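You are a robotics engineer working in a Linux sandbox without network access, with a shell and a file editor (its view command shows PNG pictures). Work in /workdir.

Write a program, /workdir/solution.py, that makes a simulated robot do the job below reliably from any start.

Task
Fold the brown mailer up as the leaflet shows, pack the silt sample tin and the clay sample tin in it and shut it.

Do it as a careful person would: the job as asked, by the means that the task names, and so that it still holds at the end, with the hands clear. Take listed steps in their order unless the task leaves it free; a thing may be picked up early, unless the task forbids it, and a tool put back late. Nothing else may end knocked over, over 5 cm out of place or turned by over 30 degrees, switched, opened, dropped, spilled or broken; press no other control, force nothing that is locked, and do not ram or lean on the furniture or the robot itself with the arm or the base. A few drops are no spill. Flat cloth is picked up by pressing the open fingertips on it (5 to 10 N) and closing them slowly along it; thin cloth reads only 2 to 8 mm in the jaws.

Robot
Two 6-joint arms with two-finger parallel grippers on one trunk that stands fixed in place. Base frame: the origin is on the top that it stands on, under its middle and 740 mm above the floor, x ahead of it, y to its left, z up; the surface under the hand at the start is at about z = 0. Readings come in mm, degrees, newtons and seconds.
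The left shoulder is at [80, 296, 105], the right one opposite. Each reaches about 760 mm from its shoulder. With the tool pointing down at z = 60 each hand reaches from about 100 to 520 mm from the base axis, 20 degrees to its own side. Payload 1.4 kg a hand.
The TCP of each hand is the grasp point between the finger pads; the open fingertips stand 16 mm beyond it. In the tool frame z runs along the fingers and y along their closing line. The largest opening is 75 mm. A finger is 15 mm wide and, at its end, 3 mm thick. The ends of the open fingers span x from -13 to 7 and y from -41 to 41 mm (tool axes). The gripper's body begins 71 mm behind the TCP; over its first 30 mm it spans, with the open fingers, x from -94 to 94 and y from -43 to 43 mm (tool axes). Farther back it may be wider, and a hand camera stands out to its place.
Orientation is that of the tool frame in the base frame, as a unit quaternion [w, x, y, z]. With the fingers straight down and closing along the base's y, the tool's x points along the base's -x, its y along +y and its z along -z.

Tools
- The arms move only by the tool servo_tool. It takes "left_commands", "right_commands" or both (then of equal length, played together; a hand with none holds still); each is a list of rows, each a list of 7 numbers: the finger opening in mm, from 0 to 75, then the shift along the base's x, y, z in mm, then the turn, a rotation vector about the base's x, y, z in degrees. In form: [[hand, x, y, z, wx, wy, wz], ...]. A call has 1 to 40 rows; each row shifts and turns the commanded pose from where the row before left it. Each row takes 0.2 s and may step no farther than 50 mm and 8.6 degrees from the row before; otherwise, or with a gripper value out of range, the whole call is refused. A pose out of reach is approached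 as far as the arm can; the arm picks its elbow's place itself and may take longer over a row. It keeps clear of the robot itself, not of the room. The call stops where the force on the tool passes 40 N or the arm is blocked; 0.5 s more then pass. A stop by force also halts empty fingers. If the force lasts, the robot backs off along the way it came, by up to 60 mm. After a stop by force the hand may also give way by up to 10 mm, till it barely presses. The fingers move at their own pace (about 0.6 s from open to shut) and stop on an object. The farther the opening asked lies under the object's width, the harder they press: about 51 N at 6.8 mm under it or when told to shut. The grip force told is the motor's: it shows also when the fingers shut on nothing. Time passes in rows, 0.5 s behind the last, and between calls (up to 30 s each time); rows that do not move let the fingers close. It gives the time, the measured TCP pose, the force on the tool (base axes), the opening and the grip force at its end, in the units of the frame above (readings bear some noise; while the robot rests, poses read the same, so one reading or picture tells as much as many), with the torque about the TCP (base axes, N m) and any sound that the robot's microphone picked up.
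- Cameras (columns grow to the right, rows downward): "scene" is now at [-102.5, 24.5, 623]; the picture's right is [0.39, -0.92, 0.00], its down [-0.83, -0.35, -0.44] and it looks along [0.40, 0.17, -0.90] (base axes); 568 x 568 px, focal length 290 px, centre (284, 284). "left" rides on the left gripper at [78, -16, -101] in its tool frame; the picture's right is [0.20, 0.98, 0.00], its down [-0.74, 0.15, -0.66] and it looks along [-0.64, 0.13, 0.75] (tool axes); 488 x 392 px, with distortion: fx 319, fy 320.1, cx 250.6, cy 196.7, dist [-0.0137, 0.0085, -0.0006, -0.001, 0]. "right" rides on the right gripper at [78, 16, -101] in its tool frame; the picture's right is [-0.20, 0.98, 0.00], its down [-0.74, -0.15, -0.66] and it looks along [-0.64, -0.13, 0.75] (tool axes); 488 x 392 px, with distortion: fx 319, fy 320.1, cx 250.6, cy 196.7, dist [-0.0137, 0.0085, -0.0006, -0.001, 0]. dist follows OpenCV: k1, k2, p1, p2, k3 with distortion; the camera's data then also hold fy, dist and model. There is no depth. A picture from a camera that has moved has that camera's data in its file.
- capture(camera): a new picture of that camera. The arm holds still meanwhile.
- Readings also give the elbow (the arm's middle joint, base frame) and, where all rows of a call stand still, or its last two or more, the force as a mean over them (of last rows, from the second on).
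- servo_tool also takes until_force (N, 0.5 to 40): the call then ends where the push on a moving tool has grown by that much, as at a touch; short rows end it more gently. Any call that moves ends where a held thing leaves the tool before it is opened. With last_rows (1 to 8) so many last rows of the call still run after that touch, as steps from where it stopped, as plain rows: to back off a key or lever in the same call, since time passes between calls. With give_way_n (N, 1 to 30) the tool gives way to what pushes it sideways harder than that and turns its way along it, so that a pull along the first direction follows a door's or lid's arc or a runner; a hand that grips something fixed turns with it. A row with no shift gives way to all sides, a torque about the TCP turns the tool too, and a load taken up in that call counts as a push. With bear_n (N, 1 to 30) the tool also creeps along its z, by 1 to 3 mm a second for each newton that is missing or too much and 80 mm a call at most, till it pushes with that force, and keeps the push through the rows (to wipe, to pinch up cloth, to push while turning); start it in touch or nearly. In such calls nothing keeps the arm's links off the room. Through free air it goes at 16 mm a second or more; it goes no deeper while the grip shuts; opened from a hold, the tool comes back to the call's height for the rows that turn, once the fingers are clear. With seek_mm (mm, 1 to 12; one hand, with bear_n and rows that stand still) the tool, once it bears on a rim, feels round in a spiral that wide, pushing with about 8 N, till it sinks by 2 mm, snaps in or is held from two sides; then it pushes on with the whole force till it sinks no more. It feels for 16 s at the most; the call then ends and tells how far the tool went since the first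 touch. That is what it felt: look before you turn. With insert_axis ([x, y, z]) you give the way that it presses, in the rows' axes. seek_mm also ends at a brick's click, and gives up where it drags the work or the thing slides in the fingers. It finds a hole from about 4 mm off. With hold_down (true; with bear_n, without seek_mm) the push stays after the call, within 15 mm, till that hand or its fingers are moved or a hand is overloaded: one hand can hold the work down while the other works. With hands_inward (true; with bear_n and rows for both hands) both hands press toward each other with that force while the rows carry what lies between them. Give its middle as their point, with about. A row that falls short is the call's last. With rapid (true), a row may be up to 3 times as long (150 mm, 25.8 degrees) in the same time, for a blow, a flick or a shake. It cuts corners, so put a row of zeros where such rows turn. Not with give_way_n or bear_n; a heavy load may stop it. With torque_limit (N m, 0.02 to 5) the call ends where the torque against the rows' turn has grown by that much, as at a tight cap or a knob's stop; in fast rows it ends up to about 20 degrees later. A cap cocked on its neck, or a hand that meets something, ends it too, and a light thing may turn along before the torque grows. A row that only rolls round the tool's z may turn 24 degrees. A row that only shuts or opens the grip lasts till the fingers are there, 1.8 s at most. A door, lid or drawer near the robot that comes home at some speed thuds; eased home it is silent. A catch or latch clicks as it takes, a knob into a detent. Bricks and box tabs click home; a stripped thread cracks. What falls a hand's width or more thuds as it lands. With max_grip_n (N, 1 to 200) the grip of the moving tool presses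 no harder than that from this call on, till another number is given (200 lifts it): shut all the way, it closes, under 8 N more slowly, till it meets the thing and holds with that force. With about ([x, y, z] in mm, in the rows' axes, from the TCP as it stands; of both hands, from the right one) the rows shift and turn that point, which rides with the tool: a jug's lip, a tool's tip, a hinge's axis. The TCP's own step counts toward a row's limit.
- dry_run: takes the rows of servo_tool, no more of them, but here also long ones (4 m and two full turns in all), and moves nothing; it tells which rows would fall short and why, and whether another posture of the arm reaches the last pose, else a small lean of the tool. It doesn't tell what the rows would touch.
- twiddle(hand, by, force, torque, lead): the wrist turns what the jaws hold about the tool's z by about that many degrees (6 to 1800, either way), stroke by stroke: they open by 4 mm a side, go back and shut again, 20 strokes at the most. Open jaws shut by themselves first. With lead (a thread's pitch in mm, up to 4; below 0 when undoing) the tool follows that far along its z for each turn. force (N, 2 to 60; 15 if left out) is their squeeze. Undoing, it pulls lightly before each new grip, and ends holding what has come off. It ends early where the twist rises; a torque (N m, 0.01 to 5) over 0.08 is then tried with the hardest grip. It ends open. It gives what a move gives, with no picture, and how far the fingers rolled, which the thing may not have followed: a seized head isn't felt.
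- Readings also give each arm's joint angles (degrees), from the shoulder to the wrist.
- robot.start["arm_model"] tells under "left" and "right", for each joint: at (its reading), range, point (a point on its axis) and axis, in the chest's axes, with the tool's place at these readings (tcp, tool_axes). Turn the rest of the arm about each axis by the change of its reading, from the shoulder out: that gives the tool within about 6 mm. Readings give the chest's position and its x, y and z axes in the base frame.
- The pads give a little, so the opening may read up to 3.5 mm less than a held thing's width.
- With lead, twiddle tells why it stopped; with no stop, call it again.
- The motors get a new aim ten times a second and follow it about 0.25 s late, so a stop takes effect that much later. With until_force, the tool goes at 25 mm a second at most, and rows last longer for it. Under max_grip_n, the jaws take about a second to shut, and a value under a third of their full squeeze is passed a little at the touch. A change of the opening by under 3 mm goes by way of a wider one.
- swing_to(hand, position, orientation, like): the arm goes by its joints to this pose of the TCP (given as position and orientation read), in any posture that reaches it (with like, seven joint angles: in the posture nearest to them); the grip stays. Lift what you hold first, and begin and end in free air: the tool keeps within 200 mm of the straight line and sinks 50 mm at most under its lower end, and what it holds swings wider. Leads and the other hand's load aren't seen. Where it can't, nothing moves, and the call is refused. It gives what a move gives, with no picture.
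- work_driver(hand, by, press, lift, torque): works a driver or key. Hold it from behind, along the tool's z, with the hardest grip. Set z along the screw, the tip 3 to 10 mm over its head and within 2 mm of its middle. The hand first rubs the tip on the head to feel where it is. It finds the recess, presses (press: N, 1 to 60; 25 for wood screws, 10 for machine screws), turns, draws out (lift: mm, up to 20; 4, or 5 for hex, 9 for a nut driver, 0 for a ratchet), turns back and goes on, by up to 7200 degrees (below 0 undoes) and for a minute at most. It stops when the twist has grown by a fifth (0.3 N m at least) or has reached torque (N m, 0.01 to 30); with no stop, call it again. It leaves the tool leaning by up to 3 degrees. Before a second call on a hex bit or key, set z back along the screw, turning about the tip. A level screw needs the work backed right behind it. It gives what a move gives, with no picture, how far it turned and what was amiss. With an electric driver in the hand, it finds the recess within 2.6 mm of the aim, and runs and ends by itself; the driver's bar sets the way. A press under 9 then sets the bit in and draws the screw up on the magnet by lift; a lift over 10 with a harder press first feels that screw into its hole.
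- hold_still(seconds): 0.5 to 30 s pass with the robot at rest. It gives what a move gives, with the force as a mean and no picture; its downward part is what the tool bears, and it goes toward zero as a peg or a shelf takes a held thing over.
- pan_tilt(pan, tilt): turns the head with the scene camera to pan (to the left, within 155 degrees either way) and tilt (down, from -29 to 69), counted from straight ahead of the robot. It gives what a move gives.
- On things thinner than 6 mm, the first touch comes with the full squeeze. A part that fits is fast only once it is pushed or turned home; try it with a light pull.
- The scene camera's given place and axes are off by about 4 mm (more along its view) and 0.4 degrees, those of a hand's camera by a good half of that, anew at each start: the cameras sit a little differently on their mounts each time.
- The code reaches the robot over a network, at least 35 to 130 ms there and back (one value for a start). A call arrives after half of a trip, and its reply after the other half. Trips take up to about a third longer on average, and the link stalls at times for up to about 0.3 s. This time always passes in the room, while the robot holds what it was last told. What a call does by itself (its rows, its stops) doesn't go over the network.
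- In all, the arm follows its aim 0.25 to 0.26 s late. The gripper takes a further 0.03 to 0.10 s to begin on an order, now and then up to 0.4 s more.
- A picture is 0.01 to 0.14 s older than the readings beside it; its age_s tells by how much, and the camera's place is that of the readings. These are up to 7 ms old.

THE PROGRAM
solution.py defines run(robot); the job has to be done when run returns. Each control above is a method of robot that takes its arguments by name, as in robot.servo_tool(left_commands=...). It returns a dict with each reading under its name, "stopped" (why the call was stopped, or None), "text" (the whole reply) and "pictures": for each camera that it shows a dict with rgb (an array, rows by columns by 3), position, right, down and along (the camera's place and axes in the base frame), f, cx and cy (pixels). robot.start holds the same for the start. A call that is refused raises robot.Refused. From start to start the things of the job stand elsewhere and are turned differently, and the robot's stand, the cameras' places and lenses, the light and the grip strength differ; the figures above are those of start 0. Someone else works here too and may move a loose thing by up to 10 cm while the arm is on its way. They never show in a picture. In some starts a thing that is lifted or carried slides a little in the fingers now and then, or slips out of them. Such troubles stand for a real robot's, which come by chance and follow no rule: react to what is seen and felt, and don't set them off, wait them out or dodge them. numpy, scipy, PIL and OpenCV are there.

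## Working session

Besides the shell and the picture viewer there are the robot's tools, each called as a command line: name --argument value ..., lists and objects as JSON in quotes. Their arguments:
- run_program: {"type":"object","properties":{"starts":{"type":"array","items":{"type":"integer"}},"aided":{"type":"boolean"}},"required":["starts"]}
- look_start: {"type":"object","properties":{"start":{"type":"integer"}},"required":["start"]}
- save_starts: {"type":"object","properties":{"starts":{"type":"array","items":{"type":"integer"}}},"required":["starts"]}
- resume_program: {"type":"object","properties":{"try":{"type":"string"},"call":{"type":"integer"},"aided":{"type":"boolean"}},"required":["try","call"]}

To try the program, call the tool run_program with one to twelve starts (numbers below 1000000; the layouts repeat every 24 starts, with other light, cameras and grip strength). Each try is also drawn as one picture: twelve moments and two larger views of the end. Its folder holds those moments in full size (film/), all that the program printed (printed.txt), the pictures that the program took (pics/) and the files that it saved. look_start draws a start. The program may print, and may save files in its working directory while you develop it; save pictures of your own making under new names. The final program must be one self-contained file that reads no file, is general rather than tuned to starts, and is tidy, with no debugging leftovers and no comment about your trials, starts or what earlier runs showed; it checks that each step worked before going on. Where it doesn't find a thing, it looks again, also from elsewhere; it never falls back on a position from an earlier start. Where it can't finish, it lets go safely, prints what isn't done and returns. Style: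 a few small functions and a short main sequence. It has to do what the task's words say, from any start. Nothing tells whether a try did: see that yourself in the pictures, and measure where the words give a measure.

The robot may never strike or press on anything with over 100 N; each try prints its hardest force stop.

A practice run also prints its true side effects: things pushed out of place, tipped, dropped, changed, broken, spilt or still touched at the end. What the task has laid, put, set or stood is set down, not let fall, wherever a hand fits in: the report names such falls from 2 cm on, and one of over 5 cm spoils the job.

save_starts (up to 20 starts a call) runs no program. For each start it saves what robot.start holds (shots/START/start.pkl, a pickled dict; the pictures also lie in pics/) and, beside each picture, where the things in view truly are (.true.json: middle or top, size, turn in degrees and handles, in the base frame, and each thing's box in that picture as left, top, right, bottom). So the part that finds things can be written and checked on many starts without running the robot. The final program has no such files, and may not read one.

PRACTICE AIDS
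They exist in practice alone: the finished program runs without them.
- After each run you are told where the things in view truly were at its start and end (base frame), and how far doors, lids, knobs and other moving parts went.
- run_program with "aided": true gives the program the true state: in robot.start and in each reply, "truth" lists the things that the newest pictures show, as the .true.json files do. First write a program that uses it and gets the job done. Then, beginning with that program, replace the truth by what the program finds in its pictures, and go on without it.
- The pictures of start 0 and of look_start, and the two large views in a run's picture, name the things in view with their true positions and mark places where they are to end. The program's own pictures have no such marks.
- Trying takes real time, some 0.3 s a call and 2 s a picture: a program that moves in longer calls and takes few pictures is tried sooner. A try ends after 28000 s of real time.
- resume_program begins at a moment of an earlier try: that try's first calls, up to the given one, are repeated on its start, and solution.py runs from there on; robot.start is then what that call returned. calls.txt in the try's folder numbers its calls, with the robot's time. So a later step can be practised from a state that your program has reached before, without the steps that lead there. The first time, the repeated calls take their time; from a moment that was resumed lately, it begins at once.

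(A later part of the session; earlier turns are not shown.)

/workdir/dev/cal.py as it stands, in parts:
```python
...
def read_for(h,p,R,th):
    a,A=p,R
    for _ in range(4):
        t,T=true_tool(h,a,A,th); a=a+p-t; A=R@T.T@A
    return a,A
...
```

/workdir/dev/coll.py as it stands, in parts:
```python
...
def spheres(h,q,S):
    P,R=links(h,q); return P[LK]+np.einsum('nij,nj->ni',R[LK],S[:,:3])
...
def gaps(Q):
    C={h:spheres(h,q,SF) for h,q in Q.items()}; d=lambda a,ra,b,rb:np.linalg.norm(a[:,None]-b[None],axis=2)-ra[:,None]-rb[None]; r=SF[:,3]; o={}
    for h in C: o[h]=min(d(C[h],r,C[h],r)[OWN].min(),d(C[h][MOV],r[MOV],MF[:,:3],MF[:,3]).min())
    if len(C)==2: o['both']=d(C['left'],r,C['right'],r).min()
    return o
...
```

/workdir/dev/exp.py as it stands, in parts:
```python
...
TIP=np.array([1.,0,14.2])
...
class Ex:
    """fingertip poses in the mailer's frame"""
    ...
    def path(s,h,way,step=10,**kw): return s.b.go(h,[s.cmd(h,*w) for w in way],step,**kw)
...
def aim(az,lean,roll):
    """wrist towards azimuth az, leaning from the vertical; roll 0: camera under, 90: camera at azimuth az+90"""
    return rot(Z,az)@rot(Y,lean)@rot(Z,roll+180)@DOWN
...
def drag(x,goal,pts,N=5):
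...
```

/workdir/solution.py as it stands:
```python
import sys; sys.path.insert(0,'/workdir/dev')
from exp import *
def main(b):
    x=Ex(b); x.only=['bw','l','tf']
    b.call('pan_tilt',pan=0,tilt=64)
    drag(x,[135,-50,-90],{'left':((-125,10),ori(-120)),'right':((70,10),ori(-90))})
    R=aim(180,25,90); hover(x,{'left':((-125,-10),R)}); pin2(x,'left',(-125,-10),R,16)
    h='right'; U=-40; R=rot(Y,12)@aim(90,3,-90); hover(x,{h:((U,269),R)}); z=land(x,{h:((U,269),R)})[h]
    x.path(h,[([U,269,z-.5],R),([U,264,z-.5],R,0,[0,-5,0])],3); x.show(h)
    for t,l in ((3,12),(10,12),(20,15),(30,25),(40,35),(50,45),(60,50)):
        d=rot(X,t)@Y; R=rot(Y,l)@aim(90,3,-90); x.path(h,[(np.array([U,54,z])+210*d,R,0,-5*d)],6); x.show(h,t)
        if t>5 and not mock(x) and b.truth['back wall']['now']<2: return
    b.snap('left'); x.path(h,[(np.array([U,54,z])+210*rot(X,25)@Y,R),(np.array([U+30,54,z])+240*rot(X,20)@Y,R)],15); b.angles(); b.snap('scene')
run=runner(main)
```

```bash
cd /workdir; cat dev/lib.py dev/kin.py dev/coll.py dev/mock.py dev/cal.py
```

```text
import pickle, os, sys, time
from kin import *
np.set_printoptions(precision=1,suppress=True,linewidth=200)
H=('left','right')
def rv(R): return Rot.from_matrix(R).as_rotvec(degrees=True)
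def Rv(v): return Rot.from_rotvec(v,degrees=True).as_matrix()
CAMR={}
for h,s in SIDE.items():
    al=unit([-0.643,0.133*s,0.754]); ri=unit([0.202*s,0.979,0]); ri=unit(ri-al*(ri@al))
    CAMR[h]=np.column_stack([ri,np.cross(al,ri),al])
def look(h,eye,target,up=Z):
    """tool pose for camera at eye, looking at target; picture's down ~ up"""
    al=unit(np.array(target,float)-eye); dn=unit(np.array(up,float)-al*(al@up)); C=np.column_stack([np.cross(dn,al),dn,al])
    R=C@CAMR[h].T
    return np.array(eye,float)-R@CAMP[h],R
class Bot:
    def __init__(s,robot,resume=None):
        s.robot=robot; s.r=robot.start; s.log=[]; s.n=0; s.truth={}
        s.cmd={h:s.pose(h) for h in H}; s.grip={h:75. for h in H}; s.mem={}
        if resume:
            st=pickle.load(open(f'/workdir/runs/{resume[0]}/log.pkl','rb'))
            e=[e for e in st if e['n']==resume[1]][-1]
            s.cmd=e['cmd']; s.grip=e['grip']; s.n=e['n']; s.mem=e['mem']; s.truth=e['known']
        s.keep('start',robot.start)
    def keep(s,name,r):
        if 'clock' in r: s.r=r
        for t in r.get('truth',{}).get('things',[]) if isinstance(r.get('truth'),dict) else r.get('truth',[]): s.truth[t['name'].replace('brown mailer ','')]=t
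        e={k:v for k,v in r.items() if k not in('pictures',)}
        e['cams']={c:{a:b for a,b in p.items() if a!='rgb'} for c,p in r.get('pictures',{}).items()}
        e.update(n=s.n,name=name,cmd=dict(s.cmd),grip=dict(s.grip),mem=dict(s.mem),known=dict(s.truth),state={k:v for k,v in s.r.items() if k[:4] in('left','righ')}); s.log.append(e)
    def save(s): pickle.dump(s.log,open('log.pkl','wb'))
    def call(s,name,**kw):
        r=getattr(s.robot,name)(**kw); s.n+=1; s.keep(name,r); return r
    def pose(s,h): return np.array(s.r[h+'_position'],float),q2R(s.r[h+'_orientation'])
    def q(s,h): return six(s.r[h+'_joint angles'])
    def force(s,h): return np.array(s.r[h+'_wrist_force'])
    def snap(s,c): return s.call('capture',camera=c)['pictures'][c]
    def play(s,paths,**kw):
        """paths: {hand:[(p,R,grip)]}, one row each"""
        n=max(len(v) for v in paths.values())
        for i in range(0,n,40):
            rows={}
            for h,v in paths.items():
                rows[h+'_commands']=out=[]
                for k in range(i,min(n,i+40)):
                    p,R,g=v[min(k,len(v)-1)]; p0,R0=s.cmd[h]
                    out.append([float(g),*map(float,p-p0),*map(float,rv(R@R0.T))]); s.cmd[h]=(np.array(p,float),R); s.grip[h]=g
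            r=s.call('servo_tool',**rows,**kw)
            odd=[l for l in r['text'].split('\n') if not l.startswith(('left_','right_','clock','chest','head','left joints allow','right joints allow','stops so far'))]
            if odd or r['stopped']: print('   !',s.n,r['stopped'],odd)
            if r['stopped'] or any('short' in l for l in odd):
                for h in paths: s.cmd[h]=s.pose(h)
                s.log[-1]['cmd']=dict(s.cmd)
                if not kw.get('until_force'): raise RuntimeError('blocked')
                return False
        return True
    def line(s,h,way,step=25,turn=7):
        out=[]; p0,R0=s.cmd[h]; g0=s.grip[h]
        for w in way:
            p=np.array(w[0],float); R=w[1] if len(w)>1 and w[1] is not None else R0; g=w[2] if len(w)>2 else g0
            v=rv(R@R0.T); n=max(1,int(np.ceil(max(np.linalg.norm(p-p0)/step,np.linalg.norm(v)/turn))))
            out+=[(p0+(p-p0)*k/n,Rv(v*k/n)@R0,g) for k in range(1,n+1)]; p0,R0,g0=p,R,g
        return out
    def go(s,h,way,step=25,turn=7,**kw): return s.play({h:s.line(h,way,step,turn)},**kw)
    def jline(s,h,p,R,g=None,step=35,turn=7.5):
        q0=ik(h,*s.cmd[h])[0]; q1,m=ik(h,p,R); g=s.grip[h] if g is None else g
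        if m<0: print('   unreachable',h,p,q1,m)
        n=1
        while True:
            P=[fk(h,q0+(q1-q0)*k/n) for k in range(n+1)]
            if all(np.linalg.norm(a[0]-b[0])<step and np.linalg.norm(rv(a[1]@b[1].T))<turn for a,b in zip(P,P[1:])): break
            n+=1
        return [(a[0],a[1],g) for a in P[1:]]
    def jgo(s,h,p,R,g=None): return s.play({h:s.jline(h,np.array(p,float),R,g)})
    def show(s,h,tag=''):
        p,R=s.pose(h); print(f'{s.n} {tag} {h[0]} p',p,'err',p-s.cmd[h][0],rv(R@s.cmd[h][1].T),'F',s.force(h),'gap',s.r[h+'_finger_gap'])
    def angles(s,r=None,only=None):
        t=(r or s.log[-1]).get('truth',[]); t=t.get('things',[]) if isinstance(t,dict) else t
        ab=lambda n:''.join(w[0] for w in n.split()[2:])
        print(' ',' '.join(f"{ab(x['name'])}={x['now']:.0f}" for x in sorted(t,key=lambda x:x['name']) if 'now' in x and (ab(x['name']) in only if only else abs(x['now'])>.5)),*[f"@{x['centre'][0]:.0f},{x['centre'][1]:.0f},{x['centre'][2]:.0f} {x['yaw']:.0f} t{x['tilt']}" for x in t if x['name']=='brown mailer'])
def runner(f,resume=None):
    def run(robot):
        b=Bot(robot,resume)
        try: f(b)
        finally: b.save()
    return run
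DOWN=np.diag([-1.,1,-1])
import numpy as np
from scipy.spatial.transform import Rotation as Rot
def q2R(q): return Rot.from_quat([q[1],q[2],q[3],q[0]]).as_matrix()
def rot(axis,deg):
    a=np.asarray(axis,float); return Rot.from_rotvec(a/np.linalg.norm(a)*np.radians(deg)).as_matrix()
def unit(a):
    a=np.asarray(a,float); return a/np.linalg.norm(a)
X,Y,Z=np.eye(3)
SIDE={'left':1,'right':-1}
L1,L2,A2=264.0,252.24,13.76
L3=73.5; TOFF=np.array([44.2,0,166.5])
LO=np.array([-148,-88,2,-88,2,-118.]); HI=np.array([173,118,175,88,178,118.])
def frames(h,q):
    """q: six joint readings. returns joint points, axes, tcp, R"""
    s=SIDE[h]
    R=rot(Z,-s*q[0]); p0=np.array([60,300*s,64.]); P=[p0];A=[-s*Z]
    p=p0+R@np.array([20,0,41.]); P.append(p);A.append(R@Y)
    R1=R@rot(Y,q[1]); p=p+R1@Z*L1; P.append(p);A.append(R@Y)
    R2=R1@rot(Y,q[2]); p=p+R2@rot(Y,-A2)@Z*L2; P.append(p);A.append(R@Y)
    R3=R2@rot(Y,q[3]); p=p+R3@Z*L3; P.append(p);A.append(-s*R3@X)
    R4=R3@rot(X,-s*(q[4]-90)); P.append(p);A.append(-s*R4@Z)
    R5=R4@rot(Z,-s*q[5])
    return np.array(P),np.array(A),p+R5@TOFF,R5
def fk(h,q): return frames(h,q)[2:]
def ik(h,p,R):
    s=SIDE[h]; W=p-R@TOFF; d=W[:2]-[60,300*s]; yaw=np.degrees(np.arctan2(d[1],d[0]))
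    Rl=rot(Z,-yaw)@R; z=Rl[:,2]
    a=np.degrees(np.arcsin(np.clip(-z[1],-1,1))); pit=np.degrees(np.arctan2(z[0],z[2]))
    if pit<-45: pit+=360
    M=(rot(Y,pit)@rot(X,a)).T@Rl; roll=np.degrees(np.arctan2(M[1,0],M[0,0]))
    r=np.hypot(*d)-20-L3*np.sin(np.radians(pit)); zz=W[2]-105-L3*np.cos(np.radians(pit))
    D=np.hypot(r,zz); c=(D*D-L1*L1-L2*L2)/(2*L1*L2)
    e=np.arccos(np.clip(c,-1,1))
    sh=np.degrees(np.arctan2(r,zz)-np.arctan2(L2*np.sin(e),L1+L2*np.cos(e)))
    el=np.degrees(e)+A2
    q=np.array([-s*yaw,sh,el,pit-sh-el,90-s*a,-s*roll])
    m=min((q-LO).min(),(HI-q).min())
    if c>0.97: m=min(m,(0.97-c)*100)
    return q,m
def six(j): j=np.array(j,float); return j[[0,1,3,4,5,6]]
def tool(z,x):
    z=unit(z); x=np.asarray(x,float); x=unit(x-z*(x@z)); return np.column_stack([x,np.cross(z,x),z])
CAMP={'left':np.array([78,-16,-101.]),'right':np.array([78,16,-101.])}
from lib import *
def links(h,q):
    s=SIDE[h]; R=rot(Z,-s*q[0]); p=np.array([60,300*s,105.])+R@[20,0,0]; R1=R@rot(Y,q[1]); p2=p+R1@Z*L1; R2=R1@rot(Y,q[2]); p3=p2+R2@rot(Y,-A2)@Z*L2
    R3=R2@rot(Y,q[3]); p4=p3+R3@Z*L3; R4=R3@rot(X,-s*(q[4]-90)); R5=R4@rot(Z,-s*q[5]); M=np.diag([1,s,1.])
    return np.array([[60,300*s,0],p,p,p2,p3,p4,p4+R5@TOFF]),np.array([M,R@M,R1@M,R2@M,R3@M,R4@M,R5@M])
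S0=[(0,0,0,20,45),(0,0,-60,-10,35),(0,0,60,-10,35),(0,0,0,55,40),(1,0,0,0,50)]+[(2,0,0,z,36) for z in (50,100,150,200)]+[(2,0,0,264,50),(3,-50,0,10,42)]+[(3,-60,0,z,33) for z in (60,110,160,205)]+[(4,0,0,0,42),(4,-20,0,35,35),(4,-65,0,73,35),(4,-40,0,73,35),(5,0,0,0,35),(5,0,0,35,32)]+[(6,-44,0,-100,33),(6,-75,20,-68,24),(6,-75,-20,-68,24),(6,-15,20,-68,24),(6,-15,-20,-68,24),(6,-45,0,-45,22),(6,-15,0,-38,22),(6,-12,0,-12,15),(6,0,0,8,8),(6,86,-18,-110,22),(6,45,-12,-108,10),(6,10,-8,-108,10)]
S0=np.array(S0,float); LK=S0[:,0].astype(int)
MAST=np.array([(0,0,25,42)]+[(-z*.2,0,z,27) for z in range(70,600,40)],float)
OWN=np.array([[a>=4 and b<=2 for b in LK] for a in LK]); MOV=LK>=2
def spheres(h,q,S):
    P,R=links(h,q); return P[LK]+np.einsum('nij,nj->ni',R[LK],S[:,:3])
try: SF,MF=pickle.load(open('/workdir/dev/coll.pkl','rb'))
except Exception: pass
def gaps(Q):
    C={h:spheres(h,q,SF) for h,q in Q.items()}; d=lambda a,ra,b,rb:np.linalg.norm(a[:,None]-b[None],axis=2)-ra[:,None]-rb[None]; r=SF[:,3]; o={}
    for h in C: o[h]=min(d(C[h],r,C[h],r)[OWN].min(),d(C[h][MOV],r[MOV],MF[:,:3],MF[:,3]).min())
    if len(C)==2: o['both']=d(C['left'],r,C['right'],r).min()
    return o
if __name__=='__main__':
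    import re,glob
    from scipy.optimize import minimize
    from collections import Counter
    D=sum([pickle.load(open(f,'rb')) for f in glob.glob('/workdir/runs/*/dry.pkl')],[]); A=[];why=Counter()
    for Q,q0,t in D:
        n=len(list(Q.values())[0]); f=sorted((int(a),b) for a,b in re.findall(r'\(row (\d+): ([^;]*)',t)); k=f[0][0]-1 if f else n
        if f: why[f[0][1]]+=1
        def add(i,y):
            L=[links(h,Q[h][i] if h in Q else q0[h]) for h in H]; A.append(([l[0] for l in L],[l[1] for l in L],y))
        if f and 'meet' in f[0][1] and k>=7: add(k,-1)
        for i in (k-1,k-3):
            if i>=6: add(i,1)
    print(why); P=np.array([a[0] for a in A])[:,:,LK]; R=np.array([a[1] for a in A])[:,:,LK]; y=np.array([a[2] for a in A]); n=len(LK); m=len(MAST)
    I,J=np.nonzero(OWN); mi,mj=np.nonzero(np.outer(MOV,np.ones(m))); bi,bj=np.nonzero(np.outer(LK>=2,LK>=0))
    I,J=np.r_[I,I+n,mi,mi+n,bi],np.r_[J,J+n,mj+2*n,mj+2*n,bj+n]
    x0=np.r_[S0[:,1:].ravel(),MAST.ravel()]; N=np.arange(len(y))
    def world(x):
        S=x[:4*n].reshape(n,4); M=x[4*n:].reshape(m,4); C=(P+np.einsum('ahnij,nj->ahni',R,S[:,:3])).reshape(len(y),2*n,3)
        return np.concatenate([C,np.broadcast_to(M[:,:3],(len(y),m,3))],1),np.r_[S[:,3],S[:,3],M[:,3]]
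    x=x0.copy()
    for rnd in range(4):
        C,r=world(x); K=np.array([np.argsort(np.linalg.norm(c[I]-c[J],axis=1)-r[I]-r[J])[:14] for c in C]); i,j=I[K],J[K]
        def f(x):
            C,r=world(x); v=C[N[:,None],i]-C[N[:,None],j]; L=np.linalg.norm(v,axis=2); d=L-r[i]-r[j]; w=np.exp(-(d-d.min(1)[:,None])/1.); g=d.min(1)-np.log(w.sum(1)); w/=w.sum(1)[:,None]
            z=-y*g/2.5; wt=np.where(y<0,2,1); l=np.logaddexp(0,z); dg=wt*-y/2.5/(1+np.exp(-z))/(1+l/3); G=np.zeros_like(C); gr=np.zeros(len(r)); u=(dg[:,None]*w)
            np.add.at(G,(N[:,None],i),u[...,None]*v/L[...,None]); np.add.at(G,(N[:,None],j),-u[...,None]*v/L[...,None]); np.add.at(gr,i,-u); np.add.at(gr,j,-u)
            gS=np.c_[np.einsum('ahnij,ahni->nj',R,G[:,:2*n].reshape(-1,2,n,3)),gr[:n]+gr[n:2*n]]; gM=np.c_[G[:,2*n:].sum(0),gr[2*n:]]; f.g=g
            return (wt*3*np.log1p(l/3)).sum()+((x-x0)**2).sum()/200,np.r_[gS.ravel(),gM.ravel()]+(x-x0)/100
        x=minimize(f,x,jac=True,method='L-BFGS-B',options=dict(maxiter=120)).x; f(x)
        print('hit',np.percentile(f.g[y<0],[50,90,97,100]),'free',np.percentile(f.g[y>0],[0,1,3,10]))
    S=x[:4*n].reshape(n,4); M=x[4*n:].reshape(m,4); pickle.dump((S,M),open('/workdir/dev/coll.pkl','wb')); print(np.c_[LK,S].round().astype(int).tolist(),M.round().astype(int).tolist())
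def worst(h,q):
    C=spheres(h,q,SF); r=SF[:,3]; d=np.linalg.norm(C[:,None]-C[None],axis=2)-r[:,None]-r[None]; d[~OWN]=999; i,j=np.unravel_index(d.argmin(),d.shape)
    e=np.linalg.norm(C[:,None]-MF[None,:,:3],axis=2)-r[:,None]-MF[None,:,3]; e[~MOV]=999; k,l=np.unravel_index(e.argmin(),e.shape)
    return ('own',round(d[i,j]),int(i),int(j),'mast',round(e[k,l]),int(k),int(l))
import sys,runpy,os
sys.path.insert(0,'/workdir/dev')
from coll import *
def hull(h,g):
    s=SIDE[h]; P=[(x,y*(g/2+t),z) for y in(1,-1) for x,t,z in((-28,7,-11),(7,7,-11),(-55,22,-50),(7,25,-52))]
    return np.array(P+[(x,y,z) for x in(-94,7) for y in(-43,43) for z in(-62,-80)]+[(86+a,-18*s+b,-110+c) for a in(-15,15) for b in(-15,15) for c in(-15,15)])
class Mock:
    class Refused(Exception): pass
    mock=True
    def __init__(s,st,cmd=None):
        s.start=st; s.r={k:v for k,v in st.items() if k[:4] in('left','righ','cloc')}; s.p=cmd or {h:(np.array(st[h+'_position']),q2R(st[h+'_orientation'])) for h in H}; s.n=0; s.g={h:75 for h in H}; s.t=0
    def reply(s):
        s.n+=1; r=dict(s.r,text='',stopped=None,pictures={c:None for c in('scene','left','right')},clock=s.t); r['pictures']={}
        for h,(p,R) in s.p.items():
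            q=Rot.from_matrix(R).as_quat(); j=ik(h,p,R)[0]; r[h+'_position']=p; r[h+'_orientation']=[q[3],*q[:3]]; r[h+'_joint angles']=np.insert(j,2,0); r[h+'_finger_gap']=s.g[h]
        return r
    def servo_tool(s,**kw):
        rows={h:kw[h+'_commands'] for h in H if h+'_commands' in kw}; W={}
        for k in range(len(list(rows.values())[0])):
            for h,v in rows.items():
                r=np.array(v[k]); assert np.linalg.norm(r[1:4])<=50 and np.linalg.norm(r[4:])<=8.6,r; p,R=s.p[h]; s.p[h]=(p+r[1:4],Rv(r[4:])@R); s.g[h]=r[0]
            I={h:ik(h,*s.p[h]) for h in H}; G=gaps({h:I[h][0] for h in H}); s.t+=.2
            for h in H: G['joint '+h]=I[h][1]+5; G['table '+h]=(s.p[h][0]+hull(h,s.g[h])@s.p[h][1].T)[:,2].min()+8
            for a,v in G.items():
                if v<8 and v<W.get(a,(99,))[0]: W[a]=(round(float(v),1),k)
        s.t+=.6
        if W: print('  MOCK call',s.n+1,W)
        return s.reply()
    def capture(s,camera): r=s.reply(); r['pictures']={camera:{}}; return r
    def __getattr__(s,n): return lambda **kw:s.reply()
if __name__=='__main__':
    os.chdir('/tmp'); import json,io,contextlib
    if len(sys.argv)>2:
        e=[e for e in pickle.load(open(f'/workdir/runs/{sys.argv[1]}/log.pkl','rb')) if e['n']==int(sys.argv[2])][-1]
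        m=Mock({**e['state'],'clock':0,'truth':list(e['known'].values())},dict(e['cmd'])); m.n=e['n']
    else:
        st=pickle.load(open(f'/workdir/shots/{sys.argv[1]}/start.pkl','rb')); st['truth']=json.load(open(f'/workdir/shots/{sys.argv[1]}/pics/000_scene.true.json'))['things']; m=Mock(st)
    f=io.StringIO()
    try:
        with contextlib.redirect_stdout(f): runpy.run_path('/workdir/solution.py')['run'](m)
    finally: print('\n'.join(l for l in f.getvalue().split('\n') if 'MOCK' in l or 'unreach' in l),'\nmock time',round(m.t),'calls',m.n)
from flat import *
def grav(h,q):
    P,A,p,R=frames(h,q)
    M=[((P[1]+P[2])/2,1.4,1),((P[2]+P[3])/2,1.0,2),((P[3]+P[4])/2,.45,3),(P[4]+R[:,2]*20,.4,4),(P[4]+R[:,2]*90+R[:,0]*10,.7,5)]
    return np.array([sum(np.cross(c-P[j],-Z*m*9.81e-3)@A[j] for c,m,k in M if k>=j) for j in range(6)])
def true_tool(h,p,R,th):
    q=ik(h,p,R)[0]; p0,R0=fk(h,q+th[:6]+np.r_[0,th[17:21],0]*grav(h,q)); B=Rv(np.r_[th[15:17],0]); o=np.array([60,300*SIDE[h],0])
    return o+th[12:15]+B@(p0-o),B@R0
def true_cam(h,c,p,R,th):
    pt,Rt=true_tool(h,p,R,th); d=dict(c); d['position']=pt+Rt@(R.T@(np.array(c['position'])-p)+th[6:9]); T=Rt@Rv(th[9:12])@R.T
    for k in('right','down','along'): d[k]=T@c[k]
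    return d,T
def read_for(h,p,R,th):
    a,A=p,R
    for _ in range(4):
        t,T=true_tool(h,a,A,th); a=a+p-t; A=R@T.T@A
    return a,A
if __name__=='__main__':
    D=pickle.load(open('/tmp/D.pkl','rb')); TH={}
    for h in H:
        E=[d for d in D if d['h']==h and d['n']>60 and d['st']==18]
        def f(th):
            o=[]
            for d in E:
                c,T=true_cam(h,d['c'],*epose(d,h),th); o.append(np.linalg.cholesky(np.linalg.inv(d['cov'])).T@(np.r_[c['position']-d['c']['position'],rv(T)]-d['x']))
            return np.r_[np.concatenate(o)/4,(th-np.r_[np.zeros(17),.1,.1,.6,.6])/np.r_[[3]*6,[2]*3,[.3]*3,[8]*3,1,1,.1,.1,.3,.5]]
        TH[h]=least_squares(f,np.zeros(21),method='lm').x; print(TH[h])
    pickle.dump(TH,open('/workdir/dev/th18.pkl','wb'))
```

View /workdir/start0/pics/000_scene.png

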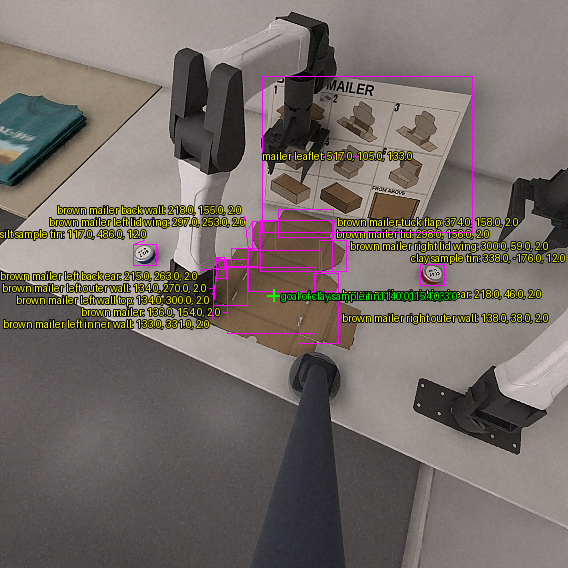

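```bash
cd /workdir; cat dev/flat.py dev/cam.py dev/mont.py; ls runs; ls runs/024*; python3 -c "
import json
d=json.load(open('shots/18/pics/000_scene.true.json'))
for t in d['things']: print(t)
"
```

```text
from cam import *
from scipy.optimize import least_squares
from scipy.ndimage import map_coordinates
HALF=[(0,-97.5),(7,-101),(10.5,-108.5),(85,-108.5),(85,-106.5),(109,-105),(133,-90),(133,-60),(130,-56),(85,-56),(85,-54.3),(143,-54.3),(143,-50.5),(202,-48),(202,48),(143,50.5),(143,54.3),(85,54.3),(85,56),(130,56),(133,60),(133,90),(109,105),(85,106.5),(77,109.5),(85,112),(95,119),(108,134),(120,152),(120,186),(77,205),(77,212),(72,213),(72,236),(69,250),(62,258),(52,262),(0,262)]
def outline(half): return np.array(half+[(-u,v) for u,v in half[-2:0:-1]],float)
def samples(poly,step=4):
    P=[];N=[]
    for a,b in zip(poly,np.roll(poly,-1,0)):
        L=np.linalg.norm(b-a); n=int(round(L/step))
        for k in range(n): P.append(a+(b-a)*(k+.5)/n); N.append(np.array([b[1]-a[1],a[0]-b[0]])/L)
    return np.array(P),np.array(N)
def allsamples(poly):
    P,N=samples(poly,3)
    for a in (1,-1):
        for b in (1,-1):
            q=np.array([(78,17),(78,38.5),(82.5,38.5),(82.5,17)])*[a,b]
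            p,n=samples(q if a*b>0 else q[::-1],3); P=np.r_[P,p]; N=np.r_[N,n]
    return P,N
def chroma(rgb):
    f=rgb.astype(np.float32); return f[...,0]-f[...,2]
def moved(c,x):
    R=Rv(x[3:]); d=dict(c); d['position']=np.array(c['position'])+x[:3]
    for k in('right','down','along'): d[k]=R@c[k]
    return d
def fitcam(c,o,Rm,poly,mask):
    ch=cv2.GaussianBlur(chroma(c['rgb']),(0,0),.8); lvl=np.percentile(ch[mask>0],90)
    br=np.clip((ch/lvl-.45)*5,-1,1)*mask
    best=None; k=.5
    T=np.zeros((int(480*k),int(500*k)),np.float32); cv2.fillPoly(T,[np.round((poly+[250,160])*k).astype(np.int32)],1)
    T=T-.7*(cv2.dilate(T,np.ones((25,25)))-T)
    for a in range(-8,9,2):
        R=rot(Z,a)@Rm; w=warp({**c,'rgb':br.astype(np.float32)},o+3*Z,R[:,0],R[:,1],(-290,290),(-200,360),k)
        m=cv2.matchTemplate(w,T,cv2.TM_CCORR); _,v,_,l=cv2.minMaxLoc(m)
        if best is None or v>best[0]: best=(v,a,R@np.array([l[0]/k-40,l[1]/k-40,0]))
    _,a,t=best; R=rot(Z,-a); x=np.r_[o+R@(np.array(c['position'])-o-t)-c['position'],0,0,-a]
    P,N=allsamples(poly); W=o+np.c_[P,np.full(len(P),3.)]@Rm.T; NW=np.c_[N,np.zeros(len(P))]@Rm.T; TW=np.cross(Z,NW)
    for w in (20,14,10,6,4,3):
        d=moved(c,x); uv=proj(d,W); t=proj(d,W+TW)-uv; n=np.c_[t[:,1],-t[:,0]]; n/=np.linalg.norm(n,axis=1)[:,None]
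        n*=np.sign(((proj(d,W+NW)-uv)*n).sum(1))[:,None]
        s=np.arange(-w-2,w+2.01,.5); G=uv[:,None]+n[:,None]*s[None,:,None]
        v=map_coordinates(ch,[G[...,1],G[...,0]],order=1); ok=map_coordinates(mask,[G[...,1],G[...,0]],order=0).min(1)>0
        g=(v[:,:-4]-v[:,4:]); j=g[:,1:-1].argmax(1)+1; I=np.arange(len(j)); g0,g1,g2=g[I,j-1],g[I,j],g[I,j+1]
        off=s[j+2]+.5*np.clip(.5*(g0-g2)/np.minimum(g0-2*g1+g2,-1e-6),-1,1); ok&=(g1>.25*lvl)&((W-d['position'])@d['along']>30)
        tgt=(uv+n*off[:,None])[ok]; n=n[ok]; Wk=W[ok]
        f=lambda x:np.r_[((proj(moved(c,x),Wk)-tgt)*n).sum(1),x*.02]
        r=least_squares(f,x,loss='cauchy',f_scale=max(.5,w/6)); x=r.x
    cov=np.linalg.inv(r.jac.T@r.jac)
    global LAST; LAST=(np.nonzero(ok)[0],r.fun[:-6]/np.linalg.norm(proj(d,Wk+NW[ok])-proj(d,Wk),axis=1))
    return x,ok.sum(),np.median(np.abs(r.fun[:-6])),cov
def gripmask(C,h):
    m=np.median([chroma(e['c']['rgb']) for e in C if e['cam']==h],0); m=np.percentile([chroma(e['c']['rgb']) for e in C if e['cam']==h],90,axis=0)
    return cv2.erode((m>25).astype(np.uint8),np.ones((7,7)))
import cv2, json, pickle, glob
from lib import *
def proj(c,P):
    P=np.atleast_2d(P)-np.array(c['position']); x=P@c['right']; y=P@c['down']; z=P@c['along']; x=x/z;y=y/z
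    if 'dist' in c:
        k1,k2,p1,p2,k3=c['dist']; r=x*x+y*y; d=1+k1*r+k2*r*r+k3*r**3
        x,y=x*d+2*p1*x*y+p2*(r+2*x*x),y*d+p1*(r+2*y*y)+2*p2*x*y
    return np.column_stack([c['f']*x+c['cx'],c.get('fy',c['f'])*y+c['cy']])
def loadrun(n,st="*"):
    d=glob.glob(f'/workdir/runs/{n:03d}_start{st}')[0]; L=pickle.load(open(d+'/log.pkl','rb'))
    fs=[f for f in sorted(glob.glob(d+'/pics/*.png'),key=lambda f:int(f.split('/')[-1].split('_')[0])) if '/000_' not in f]
    caps=[e for e in L if e['name']=='capture']
    for e,f in zip(caps,fs[-len(caps):]):
        e['cam']=list(e['cams'])[0]; e['c']=dict(e['cams'][e['cam']]); e['c']['rgb']=cv2.imread(f)[:,:,::-1].copy(); e['file']=f
    return L,caps
def epose(e,h): return np.array(e['state'][h+'_position']),q2R(e['state'][h+'_orientation'])
def warp(c,o,a,b,ar,br,k=4):
    A,B=np.meshgrid(np.arange(ar[0],ar[1],1/k),np.arange(br[0],br[1],1/k))
    P=o+A[...,None]*a+B[...,None]*b; uv=proj(c,P.reshape(-1,3)).reshape(*A.shape,2).astype(np.float32)
    return cv2.remap(c['rgb'],uv[...,0],uv[...,1],cv2.INTER_CUBIC)
def grid(im,ar,br,k,step=10,col=(0,255,255)):
    o=im.copy()
    for a in range(int(np.ceil(ar[0]/step))*step,ar[1],step):
        x=int((a-ar[0])*k); cv2.line(o,(x,0),(x,o.shape[0]),col,1)
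    for a in range(int(np.ceil(br[0]/step))*step,br[1],step):
        x=int((a-br[0])*k); cv2.line(o,(0,x),(o.shape[1],x),col,1)
    o=cv2.addWeighted(o,.25,im,.75,0)
    for a in range(int(np.ceil(ar[0]/step/2))*step*2,ar[1],step*2): cv2.putText(o,str(a),(int((a-ar[0])*k),12),0,.4,(255,0,0))
    for a in range(int(np.ceil(br[0]/step/2))*step*2,br[1],step*2): cv2.putText(o,str(a),(0,int((a-br[0])*k)),0,.4,(255,0,0))
    return o
def out(im,f='/tmp/m.png'): cv2.imwrite(f,im[:,:,::-1])
import sys,glob
from PIL import Image,ImageDraw
def mont(files,out='/tmp/m.png',cols=3,scale=1.0,flip=True,crop=None):
    ims=[]
    for f in files:
        im=Image.open(f).convert('RGB')
        if flip and ('left' in f or 'right' in f): im=im.rotate(180)
        elif crop: im=im.crop(crop)
        im=im.resize((int(im.width*scale),int(im.height*scale)),Image.LANCZOS); ImageDraw.Draw(im).text((3,3),f.split('/')[-1],fill=(255,0,0)); ims.append(im)
    w=max(i.width for i in ims);h=max(i.height for i in ims); cols=min(cols,len(ims))
    M=Image.new('RGB',(w*cols,h*((len(ims)+cols-1)//cols)))
    for k,im in enumerate(ims): M.paste(im,(w*(k%cols),h*(k//cols)))
    M.save(out)
def last(): return sorted(glob.glob('/workdir/runs/*'),key=lambda s:int(s.split('/')[-1].split('_')[0]))[-1]
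if __name__=='__main__':
    import argparse
    a=argparse.ArgumentParser(); a.add_argument('-r',default=None); a.add_argument('-c',type=int,default=3); a.add_argument('-s',type=float,default=1); a.add_argument('-p',default='*'); a.add_argument('-i',default=None); a.add_argument('-k',default=None); a.add_argument('-o',default='/tmp/m.png')
    a=a.parse_args(); d=glob.glob(f'/workdir/runs/{a.r}_*')[0] if a.r else last()
    fs=[f for f in sorted(glob.glob(f'{d}/pics/{a.p}.png')) if '/000_' not in f]
    if a.i: fs=eval(f'fs[{a.i}]') if ':' in a.i else [fs[int(k)] for k in a.i.split(',')]
    print(d,len(fs)); mont(fs,a.o,a.c,a.s,crop=eval(a.k) if a.k else None)
003_start18
004_start18
005_start18
005_start42
006_start18
007_start18
008_start18
009_start18
010_start18
011_start1
012_start18
013_start18
014_start18
015_start18
016_start18
017_start18
018_start18
019_start18
020_start18
021_start18
022_start18
023_start18
024_start18
calls.txt
film
film.png
log.pkl
pics
printed.txt
solution.py
{'name': 'brown mailer', 'centre': [149.0, 2.0, 2.0], 'size': [176.0, 108.0, 3.0], 'yaw': -61.0, 'tilt': 0, 'foot_top_z': [0.0, 3.0], 'box': [240, 303, 315, 368]}
{'name': 'silt sample tin', 'centre': [273.0, 283.0, 12.0], 'size': [47.0, 47.0, 23.0], 'yaw': -64.0, 'tilt': 0, 'foot_top_z': [0.0, 23.0], 'box': [172, 289, 190, 306]}
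{'name': 'brown mailer inside', 'top': [152.0, 4.0, 3.0], 'size': [132.0, 81.0], 'yaw': -61.0}
{'name': 'clay sample tin', 'centre': [274.0, -199.0, 12.0], 'size': [47.0, 47.0, 23.0], 'yaw': -17.0, 'tilt': 0, 'foot_top_z': [0.0, 23.0], 'box': [333, 280, 350, 297]}
{'name': 'brown mailer tuck flap', 'centre': [357.0, 117.0, 2.0], 'handles': [[371.0, 124.0, 2.0]], 'moves': 'turns', 'axis': [0.48, -0.88, 0.0], 'pivot': [336.0, 105.0, 2.0], 'now': -0.0, 'shut_open': [90.0, 0.0], 'box': [217, 261, 262, 289]}
{'name': 'brown mailer left lid wing', 'centre': [244.0, 165.0, 2.0], 'handles': [[246.0, 187.0, 2.0]], 'moves': 'turns', 'axis': [0.88, 0.48, 0.0], 'pivot': [252.0, 147.0, 2.0], 'now': 0.0, 'shut_open': [90.0, 0.0], 'box': [209, 292, 234, 317]}
{'name': 'brown mailer right inner wall', 'centre': [234.0, -153.0, 2.0], 'handles': [[243.0, -170.0, 2.0]], 'moves': 'turns', 'axis': [-0.88, -0.48, 0.0], 'pivot': [221.0, -129.0, 2.0], 'now': 0.0, 'shut_open': [90.0, 0.0], 'box': [311, 287, 345, 320]}
{'name': 'brown mailer lid', 'centre': [290.0, 80.0, 2.0], 'moves': 'turns', 'axis': [0.48, -0.88, 0.0], 'pivot': [244.0, 55.0, 2.0], 'now': -0.0, 'shut_open': [90.0, 0.0], 'box': [220, 268, 280, 316]}
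{'name': 'brown mailer right wall top', 'centre': [220.0, -126.0, 2.0], 'moves': 'turns', 'axis': [-0.88, -0.48, 0.0], 'pivot': [218.0, -123.0, 2.0], 'now': 0.0, 'shut_open': [90.0, 0.0], 'box': [309, 294, 332, 321]}
{'name': 'mailer leaflet', 'centre': [522.0, 22.0, 133.0], 'size': [420.0, 193.0, 265.0], 'yaw': -93.0, 'tilt': 0, 'foot_top_z': [0.0, 265.0], 'box': [187, 154, 337, 256]}
{'name': 'brown mailer right back ear', 'centre': [271.0, -54.0, 2.0], 'handles': [[277.0, -72.0, 2.0]], 'moves': 'turns', 'axis': [-0.88, -0.48, 0.0], 'pivot': [262.0, -33.0, 2.0], 'now': 0.0, 'shut_open': [90.0, 0.0], 'box': [283, 287, 305, 303]}
{'name': 'brown mailer right outer wall', 'centre': [205.0, -99.0, 2.0], 'moves': 'turns', 'axis': [-0.88, -0.48, 0.0], 'pivot': [191.0, -75.0, 2.0], 'now': -0.0, 'shut_open': [90.0, 0.0], 'box': [294, 294, 331, 332]}
{'name': 'brown mailer left back ear', 'centre': [167.0, 136.0, 2.0], 'handles': [[155.0, 150.0, 2.0]], 'moves': 'turns', 'axis': [0.88, 0.48, 0.0], 'pivot': [180.0, 116.0, 2.0], 'now': 0.0, 'shut_open': [90.0, 0.0], 'box': [219, 318, 240, 341]}
{'name': 'brown mailer right lid wing', 'centre': [338.0, -5.0, 2.0], 'handles': [[356.0, -15.0, 2.0]], 'moves': 'turns', 'axis': [-0.88, -0.48, 0.0], 'pivot': [326.0, 12.0, 2.0], 'now': 0.0, 'shut_open': [90.0, 0.0], 'box': [264, 267, 285, 291]}
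{'name': 'brown mailer back wall', 'centre': [220.0, 42.0, 2.0], 'moves': 'turns', 'axis': [0.48, -0.88, 0.0], 'pivot': [196.0, 28.0, 2.0], 'now': -0.0, 'shut_open': [90.0, 0.0], 'box': [232, 290, 292, 333]}
{'name': 'brown mailer right front ear', 'centre': [131.0, -131.0, 2.0], 'handles': [[143.0, -146.0, 2.0]], 'moves': 'turns', 'axis': [-0.88, -0.48, 0.0], 'pivot': [118.0, -112.0, 2.0], 'now': -0.0, 'shut_open': [90.0, 0.0], 'box': [315, 325, 336, 349]}
```

```bash
cd /workdir; for r in 010 011 012 013; do echo "== $r"; cat runs/${r}_*/solution.py | tail -n +2 | cut -c1-220 | head -30; head -c 1500 runs/${r}_*/printed.txt; done
```

```text
== 010
from exp import *
def main(b):
    b.call('pan_tilt',pan=0,tilt=64)
    x=Ex(b); O={'left':aim(165,25,0),'right':aim(-25,25,0)}; P={h:np.array([-110*SIDE[h],0,3.]) for h in H}; F=[0,0,-4]
    for h in H: x.to(h,P[h]+[0,0,50],O[h],0); x.to(h,P[h]+[0,0,6],O[h],0)
    x.both({h:[(P[h],O[h],0),(P[h],O[h],0,F)] for h in H},step=4)
    for h in H: x.show(h)
    Rg=x.R.T@rot(Z,-90); og=x.R.T@(np.array([155,0,0])-x.o); G={h:og+Rg@P[h] for h in H}; C=dict(G)
    for k in range(3):
        x.both({h:[(C[h],O[h],0,F)] for h in H},step=4)
        for h in H: x.show(h); e=G[h]-x.tip(h); e[2]=0; C[h]=C[h]+e*.8
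    x.both({h:[(G[h],O[h],0),(G[h]+[0,0,4],O[h],0),(G[h]+[0,0,40],O[h],0)] for h in H}); b.snap('scene'); b.angles(); x.sync()
    h='right'; R=aim(0,35,-90); x.to(h,[150,0,60],R); x.to(h,[215,0,40],R)
    h='left'; R=aim(195,25,0); x.to(h,[-20,0,40],R); x.to(h,[-20,0,8],R); x.path(h,[([-20,0,3],R),([-20,0,3],R,0,[0,0,-10])],4); x.show(h)
    h='right'; R=aim(0,35,-90); x.to(h,[215,0,6],R); x.path(h,[([213,0,1.5],R),([212,0,0],R,0,[0,0,-1])],2); x.show(h); b.snap(h); b.snap('scene')
    for u in (206,203,200,197):
        x.path(h,[([u,0,0],R,0,[0,0,-1])],2); x.show(h)
    b.snap(h)
run=runner(main)
   ! 2 None ["left hand out of reach, approached as far as the arm can: row 14 (row 14: the arm would meet the robot's body; short by 6.0 mm and 1.0 degrees)"]
Traceback (most recent call last):
  File "/workdir/dev/lib.py", line 84, in run
    try: f(b)
         ~^^^
  File "solution.py", line 6, in main
    for h in H: x.to(h,P[h]+[0,0,50],O[h],0); x.to(h,P[h]+[0,0,6],O[h],0)
                ~~~~^^^^^^^^^^^^^^^^^^^^^^^^
  File "/workdir/dev/exp.py", line 20, in to
    s.b.mem['bias'+h]=0; s.b.jgo(h,*s.cmd(h,p,R,g))
                         ~~~~~~~^^^^^^^^^^^^^^^^^^^
  File "/workdir/dev/lib.py", line 74, in jgo
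    def jgo(s,h,p,R,g=None): return s.play({h:s.jline(h,np.array(p,float),R,g)})
                                    ~~~~~~^^^^^^^^^^^^^^^^^^^^^^^^^^^^^^^^^^^^^^
  File "/workdir/dev/lib.py", line 54, in play
    if not kw.get('until_force'): raise RuntimeError('blocked')
                                  ^^^^^^^^^^^^^^^^^^^^^^^^^^^^^
RuntimeError: blocked
== 011
from exp import *
def main(b):
    rng=np.random.default_rng(int(time.time()*1000)%100000); D=[]; t0=time.time()
    for h in H: b.jgo(h,[330,250*SIDE[h],120],aim(60*SIDE[h]+70*SIDE[h],20,0),0)
    def rand(h,xr,yr,zr):
        while True:
            p=np.array([rng.uniform(*xr),SIDE[h]*rng.uniform(*yr),rng.uniform(*zr)]); R=aim(rng.uniform(0,360),rng.uniform(0,75),rng.uniform(0,360)); q,m=ik(h,p,R)
            if m>3 and abs(q[0])<140: return q
    def rows(h,Q):
        p0,R0=b.cmd[h]; o=[]
        for q in Q:
            p,R=fk(h,q); o.append([0.,*map(float,p-p0),*map(float,rv(R@R0.T))]); p0,R0=p,R
        return o
    while time.time()-t0<420:
        h=H[rng.integers(2)]; o=H[1-H.index(h)]; q0={k:ik(k,*b.cmd[k])[0] for k in H}
        if rng.random()<.45:
            q=rand(h,(-60,260),(-60,330),(10,150)); Q={h:[q0[h]+(q-q0[h])*t for t in np.linspace(0,1,25)[1:]**.7]}
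        else:
            qa=rand(o,(130,330),(-40,130),(0,100)); pa=fk(o,qa)[0]; q=rand(h,(pa[0]-90,pa[0]+90),(pa[1]*SIDE[h]-20,pa[1]*SIDE[h]+120),(0,130))
            Q={o:[q0[o]+(qa-q0[o])*min(1,k/6) for k in range(1,27)],h:[q0[h]]*6+[q0[h]+(q-q0[h])*t for t in np.linspace(0,1,21)[1:]**.6]}
        try: r=b.robot.dry_run(**{k+'_commands':rows(k,v) for k,v in Q.items()})
        except b.robot.Refused as e: continue
        D.append((Q,q0,r['text']))
    pickle.dump(D,open('dry.pkl','wb')); print(len(D))
run=runner(main)
1167
== 012
from exp import *
def main(b):
    b.call('pan_tilt',pan=0,tilt=64)
    x=Ex(b); O={'left':aim(140,15,0),'right':aim(-25,25,0)}; P={'left':np.array([-40,140,3.]),'right':np.array([100,0,3.])}; F=[0,0,-4]
    for h in H: x.to(h,P[h]+[0,0,50],O[h],0); x.to(h,P[h]+[0,0,6],O[h],0)
    x.both({h:[(P[h],O[h],0),(P[h],O[h],0,F)] for h in H},step=4)
    for h in H: x.show(h)
    Rg=x.R.T@rot(Z,-80); og=x.R.T@(np.array([140,80,0])-x.o); G={h:og+Rg@P[h] for h in H}; C=dict(G)
    for k in range(3):
        x.both({h:[(C[h],O[h],0,F)] for h in H},step=4)
        for h in H: x.show(h); e=G[h]-x.tip(h); e[2]=0; C[h]=C[h]+e*.8*('Mock' not in str(b.robot))
    x.both({h:[(G[h],O[h],0),(G[h]+[0,0,4],O[h],0),(G[h]+[0,0,40],O[h],0)] for h in H}); b.snap('scene'); b.angles(); x.sync([140,80,-80])
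    h='right'; R=aim(10,30,-90); x.to(h,[150,0,60],R); x.to(h,[215,0,40],R)
    h='left'; R=aim(170,15,0); x.to(h,[20,20,40],R); x.to(h,[20,20,8],R); x.path(h,[([20,20,3],R),([20,20,3],R,0,[0,0,-10])],4); x.show(h)
    h='right'; R=aim(10,30,-90); x.to(h,[215,0,6],R); x.path(h,[([213,0,1.5],R),([212,0,0],R,0,[0,0,-1])],2); x.show(h); b.snap(h); b.snap('scene')
    for u in (206,203,200,197):
        x.path(h,[([u,0,0],R,0,[0,0,-1])],2); x.show(h)
    b.snap(h)
run=runner(main)
9  l [-39.5 139.9   3.8] F [ 0.3 -0.2 -6.6]   @149,2,2 -61 t0
9  r [100.4  -1.5   5.4] F [ -2.7   2.  -15.9]   @149,2,2 -61 t0
10  l [-58.6 175.    3.8] F [-1.1  0.7 -6.1]  rwt=1 @147,44,2 -69 t0
10  r [55.6  1.1  1.9] F [-13.9  -0.5 -21.1]  rwt=1 @147,44,2 -69 t0
11  l [-66.2 179.6   3.9] F [ 0.  -1.1 -6.7]  rwt=1 @141,69,2 -75 t0
11  r [26.5 -1.5  2.4] F [-13.   -0.3 -21.5]  rwt=1 @141,69,2 -75 t0
12  l [-66.3 178.7   3.7] F [ 0.5 -2.2 -5.3]  rwt=1 @140,71,2 -75 t0
12  r [23.9 -1.7  2.5] F [-13.5  -0.5 -22.6]  rwt=1 @140,71,2 -75 t0
  rwt=1 @140,71,2 -75 t0
23  l [18.7 20.2  2.5] F [  0.8   0.8 -16.6]  rwt=1 @140,71,2 -75 t0
26  r [213.   -1.6   2.3] F [-4.3 -1.2 -8.2]  rwt=1 @140,71,2 -75 t0
29  r [212.4  -2.1   1.9] F [ -9.5  -2.9 -15. ]  rwt=1 @140,71,2 -75 t0
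30  r [212.2  -2.4   1.9] F [-12.4  -3.8 -18.7]  rwt=1 @140,71,2 -75 t0
31  r [212.1  -2.8   1.6] F [-14.8  -4.6 -22.2]  rwt=1 @140,71,2 -75 t0
32  r [211.7  -4.2   0.8] F [-15.9  -4.4 -22.4]  rwt=1 @140,71,2 -75 t0
== 013
from exp import *
def main(b):
    x=Ex(b); h='right'; R=aim(0,12,-90)
    x.to(h,[212,0,30],R); z=floor(x,h,[212,0],R); settle(x,h,[209,0,z+1.2],R); x.show(h)
    for p,l in (([205,0,1.2],12),([201,0,1.4],12),([197,0,2.5],12),([194,0,6],12),([191,0,11],12),([186,0,18],15),([175,0,25],20),([160,0,25],30),([145,0,25],35),([130,0,25],40),([115,0,25],45),([100,0,25],50),([92,0,25]
        x.path(h,[(np.add(p,[0,0,z]),aim(-10 if l>12 else 0,l,-90))],3); x.show(h)
        if p[0] in (197,186,145,92,200): b.snap(h)
    b.snap('scene'); b.angles()
run=runner(main,('012_start18',23))
32 floor 2.3 r [211.4  -1.2   1.9] F [-1.2 -0.4 -6.1]  rwt=1 @140,71,2 -75 t0
34  r [209.3  -0.9   3. ] F [0.9 0.5 2.3]  rwt=1 @140,71,2 -75 t0
35  r [205.   -0.7   3. ] F [1.  0.5 2.5]  rwt=1 @140,71,2 -75 t0
36  r [202.5  -0.9   2.9] F [0.3 0.4 1.9]  rwt=1 @140,71,2 -75 t0
37  r [202.   -1.    2.8] F [-0.9  0.4  3.4]   @140,71,2 -75 t0
39  r [201.7  -0.8   5.3] F [-2.   0.5  3.7]  row=1 @140,71,2 -75 t0
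40  r [201.3  -1.2   9.5] F [-3.   0.5  6. ]  riw=1 row=3 rwt=1 @140,71,2 -75 t0
41  r [201.3  -1.6  15.3] F [-6.  -0.4  3.6]  riw=3 row=4 rwt=3 @140,71,2 -75 t0
43  r [200.1  -2.2  17.3] F [-8.9 -0.7  9.2]  riw=4 row=3 rwt=5 @140,71,2 -75 t0
   ! 44 stopped in row 5 (left hand): the force on the tool passed its limit at 40 N (the readings are from after the stop); the commanded pose is now the measured one ['stopped in row 5 (left hand): the force on the tool passed its limit at 40 N (the readings are from after the stop); the commanded pose is now the measured one']
Traceback (most recent call last):
  File "/workdir/dev/lib.py", line 84, in run
    try: f(b)
         ~^^^
  File "solution.py", line 7, in main
    x.path(h,[(np.add(p,[0,0,z]),aim(-10 if l>12 else 0,l,-90))],3); x.show(h)
    ~~~~~~^^^^^^^^^^^^^^^^^^^^^^^^^^^^^^^^^^^^^^^^^^^^^^^^^^^^^^^^^
```

```bash
cd /workdir; cat >> dev/exp.py <<'EOF'
def choose(x,paths,leans=(0,12),fixed=None):
    """paths {h:[points in mailer frame]} -> {h:R} with the widest margins"""
    import coll
    C={}
    for h,P in paths.items():
        C[h]=[]
        for lean in leans:
            for az in (range(0,360,45) if lean else [0]):
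                for roll in range(0,360,30):
                    R=aim(az,lean,roll); Q=[ik(h,*read_for(h,x.o+x.R@np.array(p,float)-x.R@R@TIP,x.R@R,x.th[h])) for p in P]; m=min(a[1] for a in Q)
                    if m<4: continue
                    g=min(coll.gaps({h:q})[h] for q,_ in Q)
                    if g>6: C[h].append((min(g,m*3,25)-lean*.5,(az,lean,roll),np.array([coll.spheres(h,q,coll.SF) for q,_ in Q])))
    r=coll.SF[:,3]; best=(-99,)
    if len(C)==1:
        (h,c),=C.items(); a=max(c,key=lambda a:a[0]); print(a[:2]); return {h:aim(*a[1])}
    for a in sorted(C['left'],key=lambda a:-a[0]):
        for b in sorted(C['right'],key=lambda a:-a[0]):
            if min(a[0],b[0])<=best[0]: break
            s=min(a[0],b[0],(np.linalg.norm(a[2][:,:,None]-b[2][:,None],axis=3)-r[:,None]-r).min())
            if s>best[0]: best=(s,a[1],b[1])
    print('choose',best); return {'left':aim(*best[1]),'right':aim(*best[2])}
def drag2(x,goal,pts,N=5):
    Rg=x.R.T@rot(Z,goal[2]); og=x.R.T@(np.array([*goal[:2],0])-x.o)
    O=choose(x,{h:[[*p,3],og+Rg@[*p,3]] for h,p in pts.items()}); drag(x,goal,{h:(p,O[h]) for h,p in pts.items()},N)
EOF
cat > /tmp/t.py <<'EOF'
import sys; sys.path.insert(0,'/workdir/dev')
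from exp import *
import json
class B: pass
b=B(); b.truth={'brown mailer':dict(centre=[149,2],yaw=-61)}; b.robot=None
x=Ex(b); goal=[125,-50,-90]
Rg=x.R.T@rot(Z,goal[2]); og=x.R.T@(np.array([*goal[:2],0])-x.o)
for pts in ({'left':(-125,10),'right':(125,20)},{'left':(-60,150),'right':(100,20)},{'left':(-100,160),'right':(100,160)},{'left':(-125,30),'right':(60,180)},{'left':(-125,30),'right':(100,80)}):
    t=time.time()
    try: choose(x,{h:[[*p,3],og+Rg@[*p,3]] for h,p in pts.items()})
    except Exception as e: print('no')
    print(pts,time.time()-t)
EOF
python3 /tmp/t.py
```

```text
choose (25.0, (0, 0, 60), (0, 0, 30))
{'left': (-125, 10), 'right': (125, 20)} 1.173288345336914
choose (25.0, (0, 0, 90), (0, 0, 180))
{'left': (-60, 150), 'right': (100, 20)} 1.1773016452789307
choose (25.0, (0, 0, 90), (0, 0, 180))
{'left': (-100, 160), 'right': (100, 160)} 1.1647899150848389
choose (25.0, (0, 0, 60), (0, 0, 0))
{'left': (-125, 30), 'right': (60, 180)} 1.1447374820709229
choose (25.0, (0, 0, 60), (0, 0, 0))
{'left': (-125, 30), 'right': (100, 80)} 1.1023316383361816
```

```bash
cd /workdir; sed -i "s/    drag(x,\[135,-50,-90\].*/    drag2(x,[130,-50,-90],{'left':(-125,10),'right':(125,20)})/" solution.py; python3 dev/mock.py 18
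```

```text
 
mock time 51 calls 30
```

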